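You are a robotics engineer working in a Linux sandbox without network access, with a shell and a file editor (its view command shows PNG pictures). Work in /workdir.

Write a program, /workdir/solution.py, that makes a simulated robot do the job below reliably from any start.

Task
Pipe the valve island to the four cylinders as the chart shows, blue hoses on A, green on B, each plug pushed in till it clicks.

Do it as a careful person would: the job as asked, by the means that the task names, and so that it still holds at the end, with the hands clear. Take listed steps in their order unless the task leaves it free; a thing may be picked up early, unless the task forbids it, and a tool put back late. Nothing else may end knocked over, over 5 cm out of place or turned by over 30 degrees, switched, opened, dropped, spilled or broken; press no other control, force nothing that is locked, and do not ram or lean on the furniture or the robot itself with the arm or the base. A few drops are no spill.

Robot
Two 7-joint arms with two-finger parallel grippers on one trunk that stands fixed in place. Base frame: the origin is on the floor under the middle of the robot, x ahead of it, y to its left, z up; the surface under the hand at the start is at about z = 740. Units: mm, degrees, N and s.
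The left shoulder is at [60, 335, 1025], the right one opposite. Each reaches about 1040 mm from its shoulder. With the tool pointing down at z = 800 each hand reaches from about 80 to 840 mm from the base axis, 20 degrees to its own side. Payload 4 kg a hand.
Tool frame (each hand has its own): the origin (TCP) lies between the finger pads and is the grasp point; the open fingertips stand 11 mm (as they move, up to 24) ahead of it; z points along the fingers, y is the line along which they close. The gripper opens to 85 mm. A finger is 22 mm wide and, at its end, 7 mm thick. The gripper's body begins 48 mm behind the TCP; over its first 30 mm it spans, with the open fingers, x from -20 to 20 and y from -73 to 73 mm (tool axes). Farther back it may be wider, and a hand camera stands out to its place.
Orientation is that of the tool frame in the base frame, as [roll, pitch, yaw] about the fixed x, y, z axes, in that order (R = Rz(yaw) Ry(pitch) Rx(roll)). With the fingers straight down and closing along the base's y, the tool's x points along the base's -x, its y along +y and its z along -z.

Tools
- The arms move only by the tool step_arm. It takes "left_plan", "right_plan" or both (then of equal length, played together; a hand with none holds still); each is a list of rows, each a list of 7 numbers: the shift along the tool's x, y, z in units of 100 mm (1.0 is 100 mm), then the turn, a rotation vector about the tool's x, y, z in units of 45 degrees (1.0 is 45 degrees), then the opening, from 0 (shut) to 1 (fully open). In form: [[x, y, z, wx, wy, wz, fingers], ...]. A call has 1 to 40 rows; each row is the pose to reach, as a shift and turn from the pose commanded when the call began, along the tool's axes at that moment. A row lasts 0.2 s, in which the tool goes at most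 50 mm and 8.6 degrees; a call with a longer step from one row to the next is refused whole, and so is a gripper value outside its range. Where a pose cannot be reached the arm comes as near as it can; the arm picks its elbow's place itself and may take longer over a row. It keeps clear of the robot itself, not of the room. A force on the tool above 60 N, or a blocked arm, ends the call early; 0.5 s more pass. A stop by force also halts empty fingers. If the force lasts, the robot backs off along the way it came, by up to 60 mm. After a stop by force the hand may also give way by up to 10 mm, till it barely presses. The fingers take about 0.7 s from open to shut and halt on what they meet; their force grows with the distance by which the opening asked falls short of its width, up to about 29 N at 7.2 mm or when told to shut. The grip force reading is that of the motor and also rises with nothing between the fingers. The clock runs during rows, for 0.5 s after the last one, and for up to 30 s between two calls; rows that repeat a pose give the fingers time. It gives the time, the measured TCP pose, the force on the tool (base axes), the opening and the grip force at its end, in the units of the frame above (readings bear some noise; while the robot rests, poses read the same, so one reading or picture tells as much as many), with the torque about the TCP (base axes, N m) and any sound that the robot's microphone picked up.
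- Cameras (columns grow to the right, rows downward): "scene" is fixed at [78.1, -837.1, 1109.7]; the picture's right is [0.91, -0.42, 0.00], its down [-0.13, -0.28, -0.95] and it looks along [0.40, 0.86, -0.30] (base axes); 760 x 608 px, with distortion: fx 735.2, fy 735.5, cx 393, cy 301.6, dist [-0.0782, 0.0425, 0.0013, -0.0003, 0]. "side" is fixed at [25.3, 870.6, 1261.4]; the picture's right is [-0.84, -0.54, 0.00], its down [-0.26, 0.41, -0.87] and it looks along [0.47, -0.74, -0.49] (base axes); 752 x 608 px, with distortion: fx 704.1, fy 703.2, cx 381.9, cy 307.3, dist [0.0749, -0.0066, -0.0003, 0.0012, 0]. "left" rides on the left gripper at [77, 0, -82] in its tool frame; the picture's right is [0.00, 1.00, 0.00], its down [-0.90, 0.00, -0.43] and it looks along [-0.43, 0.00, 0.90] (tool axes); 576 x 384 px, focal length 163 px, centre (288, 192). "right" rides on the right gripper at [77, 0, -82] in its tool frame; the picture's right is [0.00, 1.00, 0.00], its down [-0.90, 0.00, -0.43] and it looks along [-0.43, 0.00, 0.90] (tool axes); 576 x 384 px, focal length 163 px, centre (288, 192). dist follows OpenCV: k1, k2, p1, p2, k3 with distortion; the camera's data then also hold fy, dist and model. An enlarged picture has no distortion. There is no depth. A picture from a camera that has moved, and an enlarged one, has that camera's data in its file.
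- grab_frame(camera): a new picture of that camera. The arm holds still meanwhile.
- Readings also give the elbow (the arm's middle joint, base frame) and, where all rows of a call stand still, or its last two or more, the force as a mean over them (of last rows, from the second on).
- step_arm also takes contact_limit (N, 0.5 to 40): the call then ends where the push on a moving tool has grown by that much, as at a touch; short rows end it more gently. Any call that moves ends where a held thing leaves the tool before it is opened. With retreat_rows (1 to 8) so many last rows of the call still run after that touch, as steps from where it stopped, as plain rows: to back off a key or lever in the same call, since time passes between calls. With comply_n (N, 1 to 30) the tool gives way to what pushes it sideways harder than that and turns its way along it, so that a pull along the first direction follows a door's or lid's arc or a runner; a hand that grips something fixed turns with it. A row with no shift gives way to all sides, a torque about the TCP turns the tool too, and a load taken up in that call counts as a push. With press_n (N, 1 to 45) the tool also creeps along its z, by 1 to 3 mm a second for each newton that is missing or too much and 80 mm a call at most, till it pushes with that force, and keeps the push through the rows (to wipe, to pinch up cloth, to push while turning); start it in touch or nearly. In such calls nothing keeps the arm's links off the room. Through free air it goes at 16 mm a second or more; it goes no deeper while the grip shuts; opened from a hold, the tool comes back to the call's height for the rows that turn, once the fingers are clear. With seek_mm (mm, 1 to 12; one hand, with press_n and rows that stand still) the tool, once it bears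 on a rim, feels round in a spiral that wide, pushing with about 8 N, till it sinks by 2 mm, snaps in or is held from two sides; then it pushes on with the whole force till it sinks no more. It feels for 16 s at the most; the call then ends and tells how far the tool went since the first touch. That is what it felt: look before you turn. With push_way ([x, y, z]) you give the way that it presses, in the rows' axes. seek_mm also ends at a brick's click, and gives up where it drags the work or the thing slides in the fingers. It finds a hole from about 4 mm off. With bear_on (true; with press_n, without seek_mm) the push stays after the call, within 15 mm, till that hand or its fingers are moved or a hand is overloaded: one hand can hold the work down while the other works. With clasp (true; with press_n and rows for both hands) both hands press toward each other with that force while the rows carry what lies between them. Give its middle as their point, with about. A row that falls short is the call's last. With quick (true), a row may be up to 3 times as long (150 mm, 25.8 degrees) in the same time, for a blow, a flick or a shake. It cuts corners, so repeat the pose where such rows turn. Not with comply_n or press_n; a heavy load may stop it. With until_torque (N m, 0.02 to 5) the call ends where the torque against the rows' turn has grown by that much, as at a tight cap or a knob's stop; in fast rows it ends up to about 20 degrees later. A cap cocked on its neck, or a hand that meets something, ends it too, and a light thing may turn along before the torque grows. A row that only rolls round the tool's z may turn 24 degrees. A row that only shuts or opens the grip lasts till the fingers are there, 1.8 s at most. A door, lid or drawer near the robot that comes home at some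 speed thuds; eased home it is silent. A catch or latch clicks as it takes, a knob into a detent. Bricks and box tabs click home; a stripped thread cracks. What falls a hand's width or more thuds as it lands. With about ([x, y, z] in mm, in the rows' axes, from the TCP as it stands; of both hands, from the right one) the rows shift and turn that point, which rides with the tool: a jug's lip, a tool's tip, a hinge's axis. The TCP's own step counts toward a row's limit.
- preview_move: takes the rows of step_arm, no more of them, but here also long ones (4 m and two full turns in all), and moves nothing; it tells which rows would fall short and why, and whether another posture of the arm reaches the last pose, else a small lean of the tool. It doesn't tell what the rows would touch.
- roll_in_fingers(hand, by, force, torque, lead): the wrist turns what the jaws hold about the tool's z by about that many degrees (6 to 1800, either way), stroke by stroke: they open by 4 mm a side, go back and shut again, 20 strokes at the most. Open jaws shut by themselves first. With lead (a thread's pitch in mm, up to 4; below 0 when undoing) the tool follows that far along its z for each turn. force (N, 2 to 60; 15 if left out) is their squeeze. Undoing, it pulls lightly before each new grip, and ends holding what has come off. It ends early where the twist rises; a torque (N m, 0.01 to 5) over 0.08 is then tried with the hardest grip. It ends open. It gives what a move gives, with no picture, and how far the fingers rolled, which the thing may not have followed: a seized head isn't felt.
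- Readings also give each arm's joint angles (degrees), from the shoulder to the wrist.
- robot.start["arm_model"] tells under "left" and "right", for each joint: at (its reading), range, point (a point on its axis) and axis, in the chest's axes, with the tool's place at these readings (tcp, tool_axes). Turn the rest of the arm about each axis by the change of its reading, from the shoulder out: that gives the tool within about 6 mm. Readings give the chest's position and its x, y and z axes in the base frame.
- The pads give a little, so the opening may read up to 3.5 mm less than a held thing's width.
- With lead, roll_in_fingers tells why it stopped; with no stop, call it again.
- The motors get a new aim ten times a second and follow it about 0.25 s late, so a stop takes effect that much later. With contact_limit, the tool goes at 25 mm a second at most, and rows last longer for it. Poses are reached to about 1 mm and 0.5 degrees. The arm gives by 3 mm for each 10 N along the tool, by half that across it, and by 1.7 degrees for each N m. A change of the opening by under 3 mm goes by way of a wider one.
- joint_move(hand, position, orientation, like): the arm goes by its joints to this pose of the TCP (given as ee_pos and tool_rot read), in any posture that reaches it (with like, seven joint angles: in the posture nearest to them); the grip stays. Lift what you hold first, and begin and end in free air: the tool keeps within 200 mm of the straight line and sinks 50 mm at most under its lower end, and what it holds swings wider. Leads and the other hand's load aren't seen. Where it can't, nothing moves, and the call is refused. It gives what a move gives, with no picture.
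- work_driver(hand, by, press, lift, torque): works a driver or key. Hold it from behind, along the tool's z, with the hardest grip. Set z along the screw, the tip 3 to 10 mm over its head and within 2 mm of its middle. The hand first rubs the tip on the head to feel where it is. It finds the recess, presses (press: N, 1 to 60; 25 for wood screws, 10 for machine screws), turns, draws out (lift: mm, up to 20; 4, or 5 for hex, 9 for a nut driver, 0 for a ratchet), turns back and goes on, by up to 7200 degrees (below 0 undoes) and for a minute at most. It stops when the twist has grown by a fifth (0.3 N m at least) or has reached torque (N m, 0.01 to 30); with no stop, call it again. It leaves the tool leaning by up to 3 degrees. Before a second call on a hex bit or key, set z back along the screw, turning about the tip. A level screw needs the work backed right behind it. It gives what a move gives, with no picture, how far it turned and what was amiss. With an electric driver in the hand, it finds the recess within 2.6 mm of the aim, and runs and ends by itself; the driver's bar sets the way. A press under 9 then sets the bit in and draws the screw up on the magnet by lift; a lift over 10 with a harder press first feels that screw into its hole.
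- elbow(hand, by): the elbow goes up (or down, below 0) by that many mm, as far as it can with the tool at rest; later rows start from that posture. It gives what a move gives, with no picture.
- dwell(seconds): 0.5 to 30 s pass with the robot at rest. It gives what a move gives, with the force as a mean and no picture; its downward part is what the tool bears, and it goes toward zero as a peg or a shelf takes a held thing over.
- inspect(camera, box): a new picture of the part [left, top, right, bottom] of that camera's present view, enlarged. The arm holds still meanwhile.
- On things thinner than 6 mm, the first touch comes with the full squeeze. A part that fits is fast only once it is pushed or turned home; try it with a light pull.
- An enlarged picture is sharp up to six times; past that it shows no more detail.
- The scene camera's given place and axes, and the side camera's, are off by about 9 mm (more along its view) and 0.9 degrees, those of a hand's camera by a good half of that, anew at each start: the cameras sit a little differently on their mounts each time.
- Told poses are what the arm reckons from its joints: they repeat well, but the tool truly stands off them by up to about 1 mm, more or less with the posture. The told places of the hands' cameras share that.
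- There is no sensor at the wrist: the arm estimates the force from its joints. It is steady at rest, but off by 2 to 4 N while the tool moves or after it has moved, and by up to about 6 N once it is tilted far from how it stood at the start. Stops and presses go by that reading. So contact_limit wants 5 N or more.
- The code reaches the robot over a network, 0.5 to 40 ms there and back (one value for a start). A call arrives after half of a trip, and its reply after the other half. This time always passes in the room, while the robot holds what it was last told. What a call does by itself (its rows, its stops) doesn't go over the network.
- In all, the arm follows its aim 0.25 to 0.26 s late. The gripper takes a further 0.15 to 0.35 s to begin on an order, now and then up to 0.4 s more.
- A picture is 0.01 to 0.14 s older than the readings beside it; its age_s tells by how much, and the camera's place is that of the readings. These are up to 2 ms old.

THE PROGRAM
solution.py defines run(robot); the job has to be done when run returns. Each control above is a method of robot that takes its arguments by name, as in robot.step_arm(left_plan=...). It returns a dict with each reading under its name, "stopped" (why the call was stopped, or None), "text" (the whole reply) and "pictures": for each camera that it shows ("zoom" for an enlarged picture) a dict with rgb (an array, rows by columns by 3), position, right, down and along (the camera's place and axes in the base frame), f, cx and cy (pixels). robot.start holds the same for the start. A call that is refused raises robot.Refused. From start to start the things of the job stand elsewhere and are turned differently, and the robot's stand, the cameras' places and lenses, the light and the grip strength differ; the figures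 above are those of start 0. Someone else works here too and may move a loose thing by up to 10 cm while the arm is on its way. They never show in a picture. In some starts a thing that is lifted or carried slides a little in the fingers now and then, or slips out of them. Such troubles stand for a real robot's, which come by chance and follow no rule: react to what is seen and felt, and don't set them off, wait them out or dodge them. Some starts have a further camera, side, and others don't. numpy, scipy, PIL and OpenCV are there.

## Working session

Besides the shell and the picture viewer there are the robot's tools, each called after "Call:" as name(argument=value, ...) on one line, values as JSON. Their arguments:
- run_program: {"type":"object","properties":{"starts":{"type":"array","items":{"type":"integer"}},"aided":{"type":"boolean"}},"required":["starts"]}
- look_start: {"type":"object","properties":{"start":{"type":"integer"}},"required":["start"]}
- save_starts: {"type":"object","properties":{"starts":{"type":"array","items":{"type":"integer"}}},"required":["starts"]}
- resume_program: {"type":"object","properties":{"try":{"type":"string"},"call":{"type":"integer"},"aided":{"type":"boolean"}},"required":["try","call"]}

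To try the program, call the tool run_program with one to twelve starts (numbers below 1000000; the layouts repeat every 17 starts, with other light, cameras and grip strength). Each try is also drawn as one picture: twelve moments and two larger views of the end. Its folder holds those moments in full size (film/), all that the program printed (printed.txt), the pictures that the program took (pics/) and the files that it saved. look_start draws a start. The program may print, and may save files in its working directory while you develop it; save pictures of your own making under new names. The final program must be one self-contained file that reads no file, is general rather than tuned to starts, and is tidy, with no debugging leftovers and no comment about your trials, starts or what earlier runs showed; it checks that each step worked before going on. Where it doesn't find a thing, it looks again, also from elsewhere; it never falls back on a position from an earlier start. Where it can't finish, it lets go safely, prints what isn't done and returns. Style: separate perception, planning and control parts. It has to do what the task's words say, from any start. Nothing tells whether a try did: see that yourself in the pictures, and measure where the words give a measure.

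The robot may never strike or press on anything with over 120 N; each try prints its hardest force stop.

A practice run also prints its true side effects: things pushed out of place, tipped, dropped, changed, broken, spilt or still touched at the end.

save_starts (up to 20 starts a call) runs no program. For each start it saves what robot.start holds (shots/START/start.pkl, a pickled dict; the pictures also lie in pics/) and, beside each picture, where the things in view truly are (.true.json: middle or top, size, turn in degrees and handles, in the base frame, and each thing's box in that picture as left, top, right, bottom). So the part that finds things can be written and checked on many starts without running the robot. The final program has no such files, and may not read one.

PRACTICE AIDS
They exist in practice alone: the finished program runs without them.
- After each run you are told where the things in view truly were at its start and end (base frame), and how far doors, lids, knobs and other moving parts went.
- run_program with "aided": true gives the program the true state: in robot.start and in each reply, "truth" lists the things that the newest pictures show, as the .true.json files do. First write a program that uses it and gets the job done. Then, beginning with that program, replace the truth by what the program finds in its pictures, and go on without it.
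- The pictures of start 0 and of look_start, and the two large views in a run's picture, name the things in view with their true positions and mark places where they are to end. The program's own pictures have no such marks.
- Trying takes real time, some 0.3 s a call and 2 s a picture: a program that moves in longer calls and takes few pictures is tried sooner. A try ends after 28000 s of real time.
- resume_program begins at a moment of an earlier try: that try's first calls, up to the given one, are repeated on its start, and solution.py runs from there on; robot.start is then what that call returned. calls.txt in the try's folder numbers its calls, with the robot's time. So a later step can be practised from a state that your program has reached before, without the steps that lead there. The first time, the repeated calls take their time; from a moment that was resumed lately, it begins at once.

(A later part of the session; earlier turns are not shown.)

View /workdir/tmp/a.png

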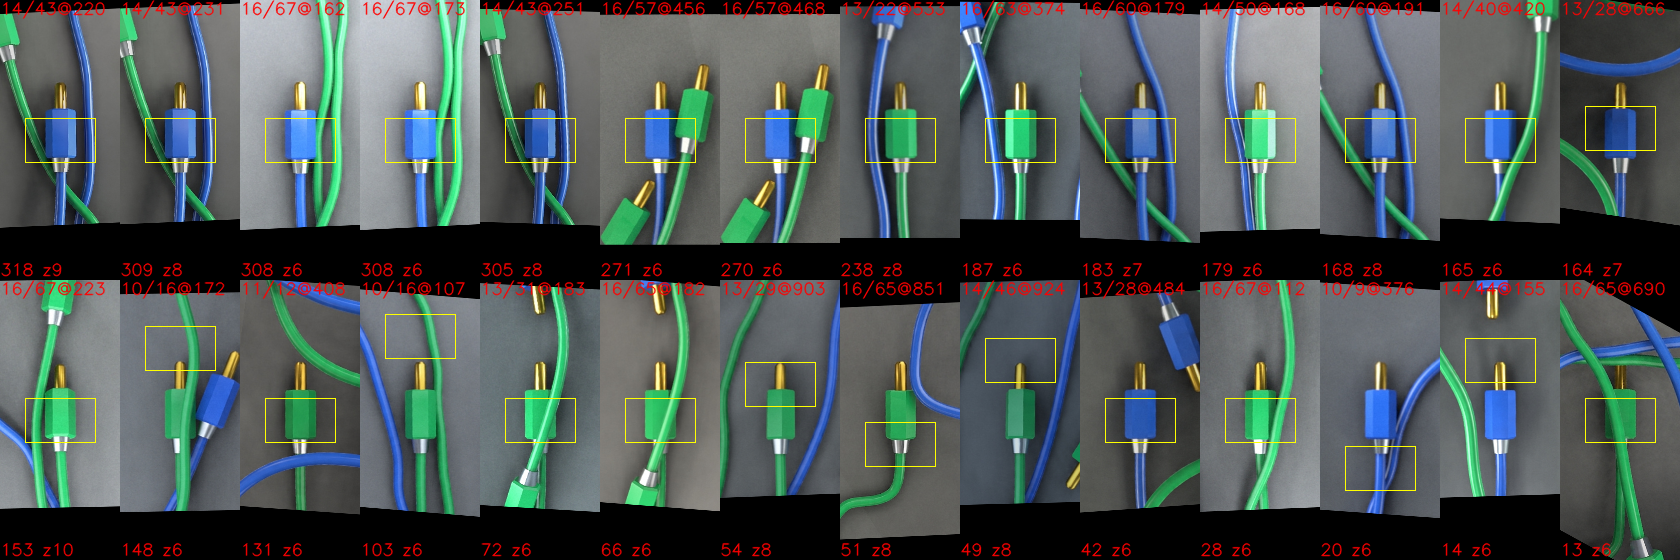

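```bash
cd /workdir && wc -l src/*.py && cat build.sh && cat src/a_head.py src/b_view.py
```

```text
  159 src/a_head.py
  164 src/b_view.py
   68 src/c_chart.py
  327 src/d_hose.py
  315 src/e_plan.py
  165 src/f_arm.py
  330 src/g_skills.py
  135 src/h_job.py
 1663 total
#!/bin/bash
# build.sh final | dev [extra files]
cd /workdir
if [ "$1" = final ]; then cat src/*.py > solution.py; else shift; cat src/*.py "$@" dev/log.py > solution.py; fi
cat src/*.py > lib.py; python3 -m py_compile solution.py
"""Pipe a valve island to four cylinders, as the chart behind them shows.

The program finds the row of ports and calibrates each hand camera on it, reads
the chart against the cylinders' labels, and then fits one hose after another:
look, grip a plug, line it up with its port, push it home, tug it, let go.

Units are mm, degrees and N. Parts: geometry, perception, planning, control, job.
"""
import contextlib
import itertools
from dataclasses import dataclass, replace

import cv2
import numpy as np
from scipy import ndimage
from scipy.optimize import least_squares
from scipy.spatial import cKDTree
from scipy.spatial.transform import Rotation


# =============================================================================
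# Geometry: the sizes of the parts, frames and poses
# =============================================================================

TABLE_Z = 740.0
UP = np.array([0.0, 0.0, 1.0])
SIDES = {"left": 1, "right": -1}
COLOURS = ("blue", "green")                 # of the hoses on ports A and B
OTHER_COLOUR = dict(zip(COLOURS, COLOURS[::-1]))

# Ports are numbered from left to right: two cylinders, four valves, two cylinders,
# each with A before B. The offsets are measured from the island's middle.
PORT_OFFSETS = np.array([290, 260, 203, 173, 105, 75, 45, 15,
                         -15, -45, -75, -105, -173, -203, -260, -290], float)
VALVE_PORTS = (4, 6, 8, 10)                 # port A of valves 1 to 4
CYLINDER_PORTS = (0, 2, 12, 14)             # port A of each cylinder
PORT_HEIGHT = 46.0
RING_RADII = (3.9, 7.3)
CYLINDER_HEIGHT = 60.0

# A plug is a hexagonal body with a brass stem ahead and a ferrule behind.
# Its frame sits in the middle of the body, with x toward the stem.
BODY_HALF = 12.0
BODY_RADIUS = 7.5
BODY_FLAT = 6.5
STEM_RADIUS = 2.95
TIP = 26.0
TAIL = 19.0
TUBE_RADIUS = 3.0
TUBE_LENGTH = 337.0

FINGER_REACH = 23.8                         # from the TCP to the nearly shut fingertips
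FINGER_THICKNESS = 7.0
FINGER_HALF_WIDTH = 11.0
FULL_OPENING = 85.0
PLUG_OPENING = 21.0
RELEASE_OPENING = 19.5
TUBE_OPENING = 15.0
GRIP_SETBACK = 3.0                          # of the fingers from a plug's middle
FINGERS_DOWN = np.diag([-1.0, 1.0, -1.0])


def unit(vector):
    return vector / np.linalg.norm(vector, axis=-1, keepdims=True)


def distance(a, b):
    return float(np.linalg.norm(np.subtract(a, b)))


def wrap(angle):
    return (angle + 180.0) % 360.0 - 180.0


def ramp(value, low, high):
    return np.clip((value - low) / (high - low), 0.0, 1.0)


def grid(xs, ys, zs):
    """All points with these coordinates; axes of length one are dropped."""
    return np.squeeze(np.stack(np.meshgrid(xs, ys, zs, indexing="ij"), axis=-1)).astype(float)


def level(heading):
    """The level unit vector with this heading."""
    angle = np.radians(heading)
    return np.stack([np.cos(angle), np.sin(angle), np.zeros_like(angle)], axis=-1)


def heading_of(vector):
    return float(np.degrees(np.arctan2(vector[1], vector[0])))


def attitude(heading, pitch=0.0, roll=0.0):
    """Axes whose x has this heading and rises by pitch, rolled about that x."""
    return Rotation.from_euler("ZYX", [heading, -pitch, roll], degrees=True).as_matrix()


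def from_rotvec(vector):
    return Rotation.from_rotvec(vector, degrees=True).as_matrix()


def to_rotvec(matrix):
    return Rotation.from_matrix(matrix).as_rotvec(degrees=True)


@dataclass(eq=False)
class Frame:
    """A place and three axes (the matrix's columns) in the base frame."""
    origin: np.ndarray
    axes: np.ndarray

    def world(self, local):
        return self.origin + np.asarray(local, float) @ self.axes.T

    def local(self, world):
        return (np.asarray(world, float) - self.origin) @ self.axes

    def carry(self, local):
        """A frame given in this one, in the base frame."""
        return replace(local, origin=self.world(local.origin), axes=self.axes @ local.axes)

    def adopt(self, world):
        """A frame given in the base frame, in this one."""
        return replace(world, origin=self.local(world.origin), axes=self.axes.T @ world.axes)

    def shifted(self, shift):
        return replace(self, origin=self.origin + shift)

    def advanced(self, x=0.0, z=0.0):
        return replace(self, origin=self.world([x, 0.0, z]))

    @property
    def pitch(self):
        return float(np.degrees(np.arcsin(self.axes[2, 0])))

    @property
    def heading(self):
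        return heading_of(self.axes[:, 0])


def tool_pose(point, heading, pitch=0.0, roll=0.0, spot=(0.0, 0.0, 0.0)):
    """The fingers-down pose that puts the tool's spot at point, camera behind."""
    axes = attitude(heading, pitch, roll) @ FINGERS_DOWN
    return Frame(np.asarray(point, float) - axes @ np.asarray(spot, float), axes)


class Panel(Frame):
    """The row of ports. Its frame lies on the table under the middle of the
    island's face, with x into the face and y to the left."""

    @property
    def mouths(self):
        return self.world(grid(0.0, PORT_OFFSETS, PORT_HEIGHT))

    def mouth(self, port):
        return Frame(self.mouths[port], self.axes)


# =============================================================================
# Perception
# =============================================================================

class View:
    """A hand camera's picture, its pose and its maps of the colours that matter."""

    def __init__(self, picture, told, mount):
        self.rgb = np.asarray(picture["rgb"])
        self.focal = float(picture["f"])
        self.centre = np.array([picture["cx"], picture["cy"]], float) - 0.5
        self.told = told
        self.camera = mounted(self.told, mount)
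        self.tints = tint_maps(self.rgb)

    def project(self, points):
        local = self.camera.local(points)
        return self.centre + self.focal * local[..., :2] / np.maximum(local[..., 2:], 1.0)

    def rays(self, pixels):
        flat = (np.asarray(pixels, float) - self.centre) / self.focal
        return unit(np.concatenate([flat, np.ones_like(flat[..., :1])], -1)) @ self.camera.axes.T

    def at_height(self, pixels, z):
        rays = self.rays(pixels)
        return self.camera.origin + rays * (z - self.camera.origin[2]) / np.minimum(rays[..., 2:], -0.02)

    def shows(self, points, margin=0.0):
        pixels = self.project(points)
        size = np.array(self.rgb.shape[1::-1])
        return np.all((pixels >= margin) & (pixels <= size - 1 - margin), axis=-1)

    def tint_at(self, name, points):
        return sample(self.tints[name], self.project(points))


def camera_frame(picture):
    axes = np.column_stack([picture[key] for key in ("right", "down", "along")])
    return Frame(np.array(picture["position"], float), Rotation.from_matrix(axes).as_matrix())


def mounted(told, mount):
    """A camera's true frame, from its told one and the error of its mount."""
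    return Frame(told.world(mount[3:]), told.axes @ from_rotvec(mount[:3]))


def sample(image, pixels):
    return ndimage.map_coordinates(image, [pixels[..., 1], pixels[..., 0]], order=1)


def tint_maps(rgb):
    """How strongly each pixel is blue, green or brass, once the cast is taken out."""
    image = cv2.GaussianBlur(rgb.astype(np.float32), (0, 0), 0.7)
    grey = image.mean(axis=2)
    usable = (grey > 35) & (image.max(axis=2) < 235)
    if usable.sum() > 1000:
        cast = np.median(image[usable] / grey[usable][:, None], axis=0)
        burnt = ramp(image.min(axis=2), 200.0, 240.0)[..., None]
        image = image / (cast + (1.0 - cast) * burnt)
    red, green, blue = np.moveaxis(image, 2, 0)
    scale = image.max(axis=2) + 25.0
    cool = np.maximum(np.maximum(green, blue) - red, 0.0)
    bluish = ramp((blue - green) / (cool + 5.0), -0.15, 0.1)
    return {"blue": cool / scale * bluish,
            "green": cool / scale * (1.0 - bluish),
            "brass": np.maximum(np.minimum(red, 1.25 * green) - blue, 0.0) / scale,
            "grey": grey}


# ---- The panel and the cameras' mounts --------------------------------------

def brass_spots(view):
    """The pixels at the middles of the brass patches."""
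    mask = cv2.dilate((view.tints["brass"] > 0.13).astype(np.uint8), np.ones((3, 3)))
    _, _, stats, centres = cv2.connectedComponentsWithStats(mask)
    largest = 1 + np.argsort(-stats[1:, 4])[:70]
    return centres[largest[stats[largest, 4] >= 20]]


def find_panel(view, table_z):
    """The panel, roughly, from a view of most of the row of brass rings, or None."""
    spots = view.at_height(brass_spots(view), table_z + PORT_HEIGHT)
    if len(spots) < 10:
        return None
    tree = cKDTree(spots)
    spans = PORT_OFFSETS[:, None] - PORT_OFFSETS
    best, best_score = None, 9.5
    for left, right in itertools.permutations(spots, 2):
        span = distance(left, right)
        if span < 200.0 or left[1] - right[1] < 0.7 * span:
            continue
        for i, j in np.argwhere(np.abs(spans / span - 1.0) < 0.1):
            ports = left + np.outer(PORT_OFFSETS - PORT_OFFSETS[i], left - right) / spans[i, j]
            score = np.sum(1.0 - ramp(tree.query(ports)[0], 2.0, 7.0))
            if score > best_score:
                best, best_score = ports, score
    if best is None:
        return None
    return Panel(best.mean(axis=0) - PORT_HEIGHT * UP, attitude(heading_of(best[0] - best[-1]) - 90.0))


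def sight_rings(view, panel):
    """(view, port, pixel) for the rings in a view, with the panel known to 2 cm."""
    spots = brass_spots(view)
    if len(spots) < 3:
        return []
    ticks = np.arange(-24.0, 25.0, 2.0)
    shifts = grid(ticks, ticks[3:-3], ticks).reshape(-1, 3) @ panel.axes.T
    mouths = panel.mouths + shifts[:, None]
    misses = cKDTree(spots).query(view.project(mouths))[0] * view.camera.local(mouths)[..., 2] / view.focal
    scores = (1.0 - ramp(np.abs(misses), 0.0, 5.0)).sum(axis=1) - 0.02 * np.linalg.norm(shifts, axis=1)
    aligned = Panel(panel.origin + shifts[np.argmax(scores)], panel.axes)
    rings = {port: find_ring(view, aligned, port, 5.0) for port in range(len(PORT_OFFSETS))}
    return [(view, port, view.project(ring)) for port, ring in rings.items() if ring is not None]


def find_ring(view, panel, port, reach, likeness=0.8):
    """Where a port's brass ring lies on the face, within reach of its place, or None."""
    step, border = 0.25, 9.0
    mouth = panel.mouth(port)
    if not view.shows(mouth.world(grid(0, [-8, 8], [-8, 8]))).all():
        return None
    ticks = np.arange(-border, border + step / 2, step)
    radius = np.hypot(*np.meshgrid(ticks, ticks))
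    ring = ((radius > RING_RADII[0]) & (radius < RING_RADII[1])).astype(np.float32)
    ticks = np.arange(-border - reach, border + reach + step / 2, step)
    patch = ramp(view.tint_at("brass", mouth.world(grid(0, ticks, ticks))), 0.03, 0.3)
    match = cv2.matchTemplate(patch.astype(np.float32), cv2.GaussianBlur(ring, (0, 0), 1.5),
                              cv2.TM_CCOEFF_NORMED)
    i, j = np.unravel_index(np.argmax(match), match.shape)
    if match[i, j] < likeness or min(i, j) == 0 or max(i, j) == len(match) - 1:
        return None
    peak = np.array([i + peak_offset(match[i - 1:i + 2, j]), j + peak_offset(match[i, j - 1:j + 2])])
    return mouth.world([0.0, *(peak * step - reach)])


def peak_offset(three):
    before, at, after = three
    return 0.5 * (after - before) / np.maximum(2.0 * at - before - after, 1e-9)


def adjust(panel, mount, sightings, table_z):
    """Fit the panel and a camera's mount to sightings of the rings.

    Gives both, and the miss in mm that nine sightings in ten stay under.
    """
    def placed(x):
        return Panel(x[:3], attitude(x[3]))

    def misses(x):
        mouths, turn = placed(x).mouths, from_rotvec(x[4:7])
        found = []
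        for view, port, pixel in sightings:
            local = (view.told.local(mouths[port]) - x[7:]) @ turn
            found.append((local[:2] / local[2] - (pixel - view.centre) / view.focal) * 180.0)
        return np.concatenate(found)

    def residuals(x):
        return np.r_[misses(x) / 0.4, (x[2] - table_z) / 0.3, x[4:7] / 0.4, x[7:] / [4.0, 4.0, 8.0]]

    x = least_squares(residuals, np.r_[panel.origin, panel.heading, mount], loss="soft_l1", f_scale=2.0).x
    return placed(x), x[4:], float(np.percentile(np.abs(misses(x)), 90))
```

```bash
cd /workdir && cat src/e_plan.py
```

```text
# =============================================================================
# Planning
# =============================================================================

CARRY_HEIGHT = 67.0                         # of the fingertips, over plugs and cylinders
WORK_DEPTH = 245.0                          # of the table before the face, less a margin
WORK_HALF_WIDTH = 605.0

# The gripper's half depth and half width at some heights over the fingertips.
GRIPPER_SLICES = np.array([(0, 11, 18), (10, 11, 18), (11, 11, 24.5), (37, 13, 24.5),
                           (51, 19, 43), (72, 20, 55), (93, 38, 64), (140, 80, 64)])
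GRIPPER_POINTS = np.vstack([
    grid([-1, 0, 1], np.linspace(-1, 1, 7), 1).reshape(-1, 3)
    * [*(np.interp(height, GRIPPER_SLICES[:, 0], half) for half in GRIPPER_SLICES.T[1:]), FINGER_REACH - height]
    for height in np.arange(0.0, 141.0, 4.0)])

# The manifold, its valves, the chart and the cylinders as boxes in the panel's frame.
FIXTURES = [((0, -125, -50), (110, 125, 61)), ((5, -117, -50), (110, 117, 88)), ((130, -240, -50), (300, 240, 280))] + [
    ((0, PORT_OFFSETS[port] - 44, -50), (105, PORT_OFFSETS[port] + 14, CYLINDER_HEIGHT)) for port in CYLINDER_PORTS]

# Leans of the tool as (pitch, roll), the most upright first.
LEANS = sorted(itertools.product((0, 10, 20), (0, 5, -5, 10, -10, 15, -15, 20, -20, 25, -25)),
               key=lambda lean: 1.6 * lean[0] + abs(lean[1]))


def gripper_gap(scene, pose):
    """How near the gripper comes to the fixtures and the seated plugs."""
    plugs = [((-45, PORT_OFFSETS[port] - 8, 38), (0, PORT_OFFSETS[port] + 8, 54)) for port in scene.seated]
    low, high = np.moveaxis(np.array(FIXTURES + plugs, float), 1, 0)
    points = scene.panel.local(pose.world(GRIPPER_POINTS))[:, None]
    return float(np.maximum(low - points, points - high).max(axis=2).min())


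def plan_grips(scene, handle):
    """The tool poses that pinch a handle clear of the fixtures, the most upright first."""
    height = handle.origin[2] - scene.panel.origin[2]
    perched = height > CYLINDER_HEIGHT
    for lean, roll in LEANS:
        pitch = lean + max(handle.pitch, -8.0)
        corner = (FINGER_HALF_WIDTH * abs(np.sin(np.radians(pitch)))
                  + (handle.radius + FINGER_THICKNESS) * abs(np.sin(np.radians(roll))))
        depth = min(5.0 if perched else 5.7, height - corner - 0.5 + 0.03 * abs(roll))
        pose = tool_pose(handle.origin, handle.heading, pitch, roll, (0, 0, FINGER_REACH - depth))
        if depth > (-0.5 if handle.radius > TUBE_RADIUS else 0.9) and all(
                gripper_gap(scene, pose.advanced(z=-back)) > (-1.0 if perched else 2.0) for back in (0, 25, 50)):
            yield pose


def foreign_cover(view, handle, along):
    """For each place along a handle, the width in mm of other hoses beside and over it."""
    pixel = view.camera.local(handle.origin)[2] / view.focal
    across = np.arange(-handle.radius - 11.0, handle.radius + 11.1)
    patch = Frame(handle.origin, attitude(handle.heading)).world(grid(along, across, 0))
    inner = np.abs(across) <= handle.radius + 2.0 + 1.2 * pixel
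    others = np.where(inner, presence(view, OTHER_COLOUR[handle.colour], patch), any_hose(view, patch))
    own = np.full(len(along), 2.0 * TUBE_RADIUS + 1.0)
    if handle.radius > TUBE_RADIUS:
        x, margin = along - GRIP_SETBACK, 2.0 + 4.0 * pixel
        own = np.select([np.abs(x) < BODY_HALF + margin, x > 0.0], [np.inf, 0.0], own)
    same = np.sum(presence(view, handle.colour, patch[:, inner]) > 0.6, axis=1)
    return np.sum(others > 0.6, axis=1) + np.maximum(same - own - 3.0 * pixel, 0.0)


def way_in(scene, view, handle):
    """How far along a handle the fingers can come down without meeting another hose, or None.

    From there they slide to the handle and sweep aside whatever lies by it.
    """
    grip = next(plan_grips(scene, handle), None)
    if grip is None:
        return None
    along = np.arange(-60.0, 61.0)
    cover = foreign_cover(view, handle, along)
    for offset in (0, 6, -6, 12, -12, 18, -18, 24, -24, 30, -30, 36, -36, 42):
        if (cover[np.abs(along - offset) <= FINGER_HALF_WIDTH + 1.0].sum() <= 6.0
                and min(cover[(along - offset) // 24 == end].sum() for end in (-1, 0)) <= 25.0
                and (offset == 0 or gripper_gap(scene, grip.shifted(offset * level(handle.heading))) > 1.0)):
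            return offset
    return None


def worth_gripping(hindered, failures):
    """A free plug is gripped and a hindered one shifted, but after failures the other way gets a turn."""
    return failures % 4 == 3 if hindered else failures % 3 != 2


def under_bows(scene, points):
    """How far points lie inside the bows of the fitted hoses; below zero, how far outside."""
    places = scene.panel.local(points)[..., :2]
    depth = np.full(places.shape[:-1], -np.inf)
    for link in scene.bows:
        offsets = PORT_OFFSETS[list(link)]
        half_span = np.ptp(offsets) / 2.0 + TUBE_RADIUS
        size = np.array([BODY_HALF + TAIL + max(0.53 * TUBE_LENGTH - 0.75 * half_span, 40.0), half_span])
        across = np.sin(np.linspace(-np.pi / 2.0, np.pi / 2.0, 81))
        bow = np.column_stack([-np.cbrt(1.0 - np.abs(across) ** 3), across]) * size
        centred = places - [0.0, offsets.mean()]
        inside = np.sum(np.abs(centred / size) ** 3, axis=-1) < 1.0
        depth = np.maximum(depth, cKDTree(bow).query(centred)[0] * np.where(inside, 1.0, -1.0))
    return depth


def overhang(panel, points):
    """How far points lie beyond the part of the table that a hose cannot slide off."""
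    x, y, _ = np.moveaxis(panel.local(points), -1, 0)
    return np.maximum(np.maximum(-x - WORK_DEPTH, np.abs(y) - WORK_HALF_WIDTH), 0.0)


def peril(panel, points):
    """How bad these places are for the end of a loose hose, which later moves may push further out."""
    return overhang(panel, points) / 2.0 + 3.0 * ramp(-panel.local(points)[..., 0], WORK_DEPTH - 70.0, WORK_DEPTH)


def trespass(panel, points):
    """How far points lie outside the ground where the fingers can pick things up freely."""
    x, y, _ = np.moveaxis(panel.local(points), -1, 0)
    return np.maximum.reduce([overhang(panel, points), np.minimum(x + 60.0, 350.0 - np.abs(y)), x - 100.0])


def snag(panel, starts, ends):
    """How deep straight hoses between these points would cut into the row of cylinders."""
    x, y, _ = np.moveaxis(panel.local(np.linspace(starts, ends, 9)), -1, 0)
    return np.maximum(np.minimum(x + 20.0, PORT_OFFSETS[0] + 35.0 - np.abs(y)).max(axis=0), 0.0)


def count_near(places, place):
    return sum(distance(place[:2], other[:2]) < 15.0 for other in places)


def sweeps_off(scene, plug):
    """From 0 to 1: may this hose, springing straight from its port, sweep another off the table?"""
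    line = scene.panel.local(plug.tube)
    xs, ys, _ = line[np.argsort(line[:, 1])].T
    others = [scene.panel.local(other.tube).T for other in scene.plugs if other not in (plug, plug.mate)]
    in_the_way = any((x < np.interp(y, ys, xs, -np.inf, -np.inf)).any() for x, y, _ in others)
    return in_the_way * ramp(-line[-1, 0], WORK_DEPTH - 55.0, WORK_DEPTH - 5.0)


def choose_start(scene, links, side, setbacks, any_side):
    """The plug to begin a hose with, and its port; None twice if there is none.

    The hoses nearest to the face go first and make the widest, shallowest bows, so
    that few bows hang over loose hoses. The end for the valve goes first, which leaves
    the other end out in the open. A hose that hangs over the table's edge goes before
    all others. The setbacks are places where a try has failed.
    """
    choices = [(np.inf, None, None)]
    for colour in COLOURS:
        same = [link for link in links if COLOURS[link[0] % 2] == colour]
        plugs = scene.coloured(colour) if same else []
        for plug in plugs + [scene.hidden_end(plug) for plug in plugs if plug.mate is None]:
            link = max(same, key=lambda ports: np.ptp(PORT_OFFSETS[list(ports)]))
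            near, far = scene.panel.local([plug.origin, plug.tube[-1]])
            port = max(link) if far[1] > near[1] else min(link)
            way = unit(far - near) * TUBE_LENGTH / 2.0
            middle = near + way if plug.seen else far - way
            if side * middle[1] > 0.0 or any_side:
                hindered = not plug.seen or way_in(scene, scene.view, plug.handle) is None
                slipping = plug.seen and overhang(scene.panel, plug.tube).max() > 50.0
                cost = (-(0.8 * near[0] + 0.2 * far[0]) / 100.0 + 0.2 * hindered + 5.0 * (port == link[1])
                        + 2.0 * sweeps_off(scene, plug) - 7.0 * slipping
                        + 0.08 * count_near(setbacks, plug.origin) ** 2 + 9.0 * (side * middle[1] < 0.0))
                choices.append((cost, plug, port))
    return min(choices, key=lambda choice: choice[0])[1:]


def choose_end(scene, anchor, before, patient):
    """The free plug of the hose in a port, and whether it surely is that hose's."""
    ends = scene.free_ends(anchor, before) + [(np.inf, None)] * 2
    (cost, plug), (next_cost, _) = ends[:2]
    if cost > 8.0:
        return scene.hidden_end(seated_plug(scene.panel, anchor)), False
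    return plug, cost < (4.0 if patient else -5.0) and next_cost - cost > 8.0


def lookout_for(scene, plug):
    """A place in the panel's frame to look down on a plug and its hose from."""
    x, y, _ = scene.panel.local(0.7 * plug.origin + 0.3 * plug.tube[-1])
    return float(np.clip(x - 20.0, -230.0, -10.0)), float(np.clip(y, -480.0, 480.0))


def free_spot(scene, side):
    """A bare place on the table beside the row."""
    spots = grid(np.arange(-160, 61, 10), side * np.arange(370, 521, 10), 0).reshape(-1, 3)
    merit = np.minimum(scene.room()(scene.panel.world(spots)), 55.0) - 0.02 * np.linalg.norm(spots, axis=1)
    return scene.panel.world(spots[np.argmax(merit)])


def lifted(panel, pose):
    """The pose drawn back along the fingers to the height for carrying."""
    rise = max(panel.origin[2] + CARRY_HEIGHT + FINGER_REACH - pose.origin[2], 25.0)
    return pose.advanced(z=rise / pose.axes[2, 2])


def setback(held):
    """How far a held plug's middle is ahead of the fingers' middle."""
    return -held.origin[0]


def presenting(held, mouth, gap):
    """The tool pose that holds the plug in line with a port, its tip so far before it."""
    upright = mouth.axes @ FINGERS_DOWN
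    turn, _ = Rotation.align_vectors([mouth.axes[:, 0], UP], [upright @ held.axes[:, 0], UP], [1e4, 1.0])
    axes = turn.as_matrix() @ upright
    return Frame(mouth.world([-gap, 0, 0]) - axes @ held.world([TIP, 0, 0]), axes)


def carry_path(panel, grip, goal):
    """Waypoints from a grip to a pose before a port, over the plugs that are seated."""
    def before_face(pose, depth):
        return pose.shifted(-panel.axes[:, 0] * max(panel.local(pose.origin)[0] + depth, 0.0))

    start, end = lifted(panel, grip), lifted(panel, goal)
    return [start, before_face(start, 75.0), before_face(end, 75.0), end, goal]


@dataclass
class Shift:
    """Take a hose by a handle and move it so that a plug comes to lie free."""
    handle: Handle
    goal: Frame

    def tool_goal(self, handle, grip):
        """Where a hand that has this grip on the handle has to go."""
        return self.goal.carry(Frame(handle.origin, attitude(handle.heading, handle.pitch)).adopt(grip))


def hose_handles(scene, plug, anchored):
    """The handles on a plug's hose that the gripper can get at."""
    panel, line = scene.panel, plug.tube
    handles = [end.handle for end in (plug, plug.mate) if end is not None and end.seen]
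    for i in range(3, len(line) - (14 if anchored else 3), 2):
        heading = (heading_of(line[i - 2] - line[i + 2]) + 90.0) % 180.0 - 90.0
        if under_bows(scene, line[i]) < -16.0 and overhang(panel, line[i]) < 25.0:
            handles.append(Handle(np.r_[line[i, :2], panel.origin[2] + TUBE_RADIUS], attitude(heading),
                                  plug.colour, TUBE_RADIUS))
    return [handle for handle in handles
            if presence(scene.view, plug.colour, handle.world(grid([-5, 0, 5], [-1, 1], 0))).mean() > 0.2
            and any(plan_grips(scene, handle))]


def landing_cost(scene, room, anchor, places, headings):
    """How bad each of these places and headings is for a plug to lie in."""
    panel = scene.panel
    clearance = np.min([room(places + x * level(headings)) for x in (-14, -3, 8, 16)], axis=0)
    cost = (6.0 * (1.0 - ramp(clearance, 10.0, 22.0)) + 1.5 * (1.0 - ramp(clearance, 22.0, 36.0))
            + trespass(panel, places) / 5.0 + 3.0 * ramp(under_bows(scene, places), -30.0, 0.0)
            + ramp(-panel.local(places)[:, 0], WORK_DEPTH - 50.0, WORK_DEPTH)
            + np.maximum(np.abs(wrap(headings - panel.heading)) - 115.0, 0.0) / 10.0)
    if anchor is not None:
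        # From a port a hose springs out to a length that depends on its bearing.
        chords = places - panel.mouths[anchor]
        bearings = np.degrees(np.arccos(-unit(chords) @ panel.axes[:, 0]))
        relaxed = TUBE_LENGTH * (1.1 - 0.3 * np.minimum(bearings / 90.0, 1.0) ** 2)
        cost += (np.maximum(relaxed - np.linalg.norm(chords, axis=1), 0.0) / 10.0
                 + overhang(panel, panel.mouths[anchor] + unit(chords) * (relaxed[:, None] + 40.0)) / 5.0
                 + 5.0 * (chords @ panel.axes[:, 1] * PORT_OFFSETS[anchor] < 0.0))
    return cost


def far_end_after(handle, far_end, goals, turns):
    """Where a hose's far end comes to lie: it follows a push, and the more of a swing the nearer it is."""
    rest, outward = distance(handle.origin, far_end), heading_of(far_end - handle.origin)
    pushed = far_end + np.outer((goals - handle.origin) @ level(outward), level(outward))
    swung = goals + rest * level(outward + turns)
    return swung + (pushed - swung) * ramp(rest, 170.0, 420.0)


def drawn_in(panel, plug, port):
    """How far a loose hose slides along itself when this plug is carried to a port."""
    far_end = plug.tube[-1]
    excess = abs(panel.local(far_end)[1] - PORT_OFFSETS[port]) - 0.65 * TUBE_LENGTH
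    return max(excess, 0.0) * level(heading_of(plug.origin - far_end))


def plan_shift(scene, plug, handles, anchor, setbacks):
    """The best shift of a hose that frees its plug, or None.

    The handle swings round the plug and then draws it along. The plug follows a
    pull well, but a push or a sideways move only from a handle close to it.
    The anchor is the port that holds the hose's other end, if any.
    """
    panel, room = scene.panel, scene.room(but=plug)
    turns, ways, lengths = grid(np.arange(-90, 91, 7.5), np.arange(0, 360, 7.5),
                                np.arange(30, 391, 15)).reshape(-1, 3).T
    landings = plug.origin + lengths[:, None] * level(ways)
    aimed, *astray = (landing_cost(scene, room, anchor, landings + aside * level(ways + 90.0), plug.heading + turns)
                      + lengths / 100.0 + np.abs(turns) / 150.0 for aside in (0.0, -28.0, 28.0))
    far_end = plug.tube[-1] + TAIL * unit(plug.tube[-1] - plug.tube[-2])
    best, best_cost = None, 40.0
    for handle in handles:
        length = distance(handle.origin[:2], plug.origin[:2])
        outward = heading_of(handle.origin - plug.origin) + turns
        goals = landings + length * level(outward)
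        along, across = lengths * level(ways - outward).T[:2]
        lag = np.minimum(np.abs(across), length ** 3 / 30000.0) + np.maximum(-along, 0.0) * length / 300.0
        caught = ramp(under_bows(scene, handle.origin), -16.0, 0.0)
        common = aimed + (np.mean(astray, axis=0) - aimed) * 0.5 * ramp(length, 80.0, 180.0)
        cost = (common + lag / 6.0 + trespass(panel, goals) + length / 200.0 + caught * (2.0 + lengths / 10.0)
                + 3.0 * ramp(under_bows(scene, goals), -25.0, 0.0) + 1.0 - ramp(room(goals), 10.0, 30.0)
                + np.maximum(np.abs(handle.heading + turns) - 120.0, 0.0) / 5.0 + snag(panel, landings, goals) / 3.0
                + 2.0 * count_near(setbacks, handle.origin) + 5.0 * (way_in(scene, scene.view, handle) is None))
        if anchor is None:
            cost += np.maximum(peril(panel, far_end_after(handle, far_end, goals, turns)) - peril(panel, far_end), 0.0)
        else:
            span = np.linalg.norm(goals - panel.mouth(anchor).world([-60, 0, 0]), axis=1)
            cost += np.maximum(span - (TUBE_LENGTH - length - 35.0), 0.0) / 3.0
        i = np.argmin(cost)
        if cost[i] < best_cost:
            goal = Frame(np.r_[goals[i, :2], panel.origin[2] + handle.radius + 1.5],
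                         attitude(handle.heading + turns[i]))
            best, best_cost = Shift(handle, goal), cost[i]
    return best
```

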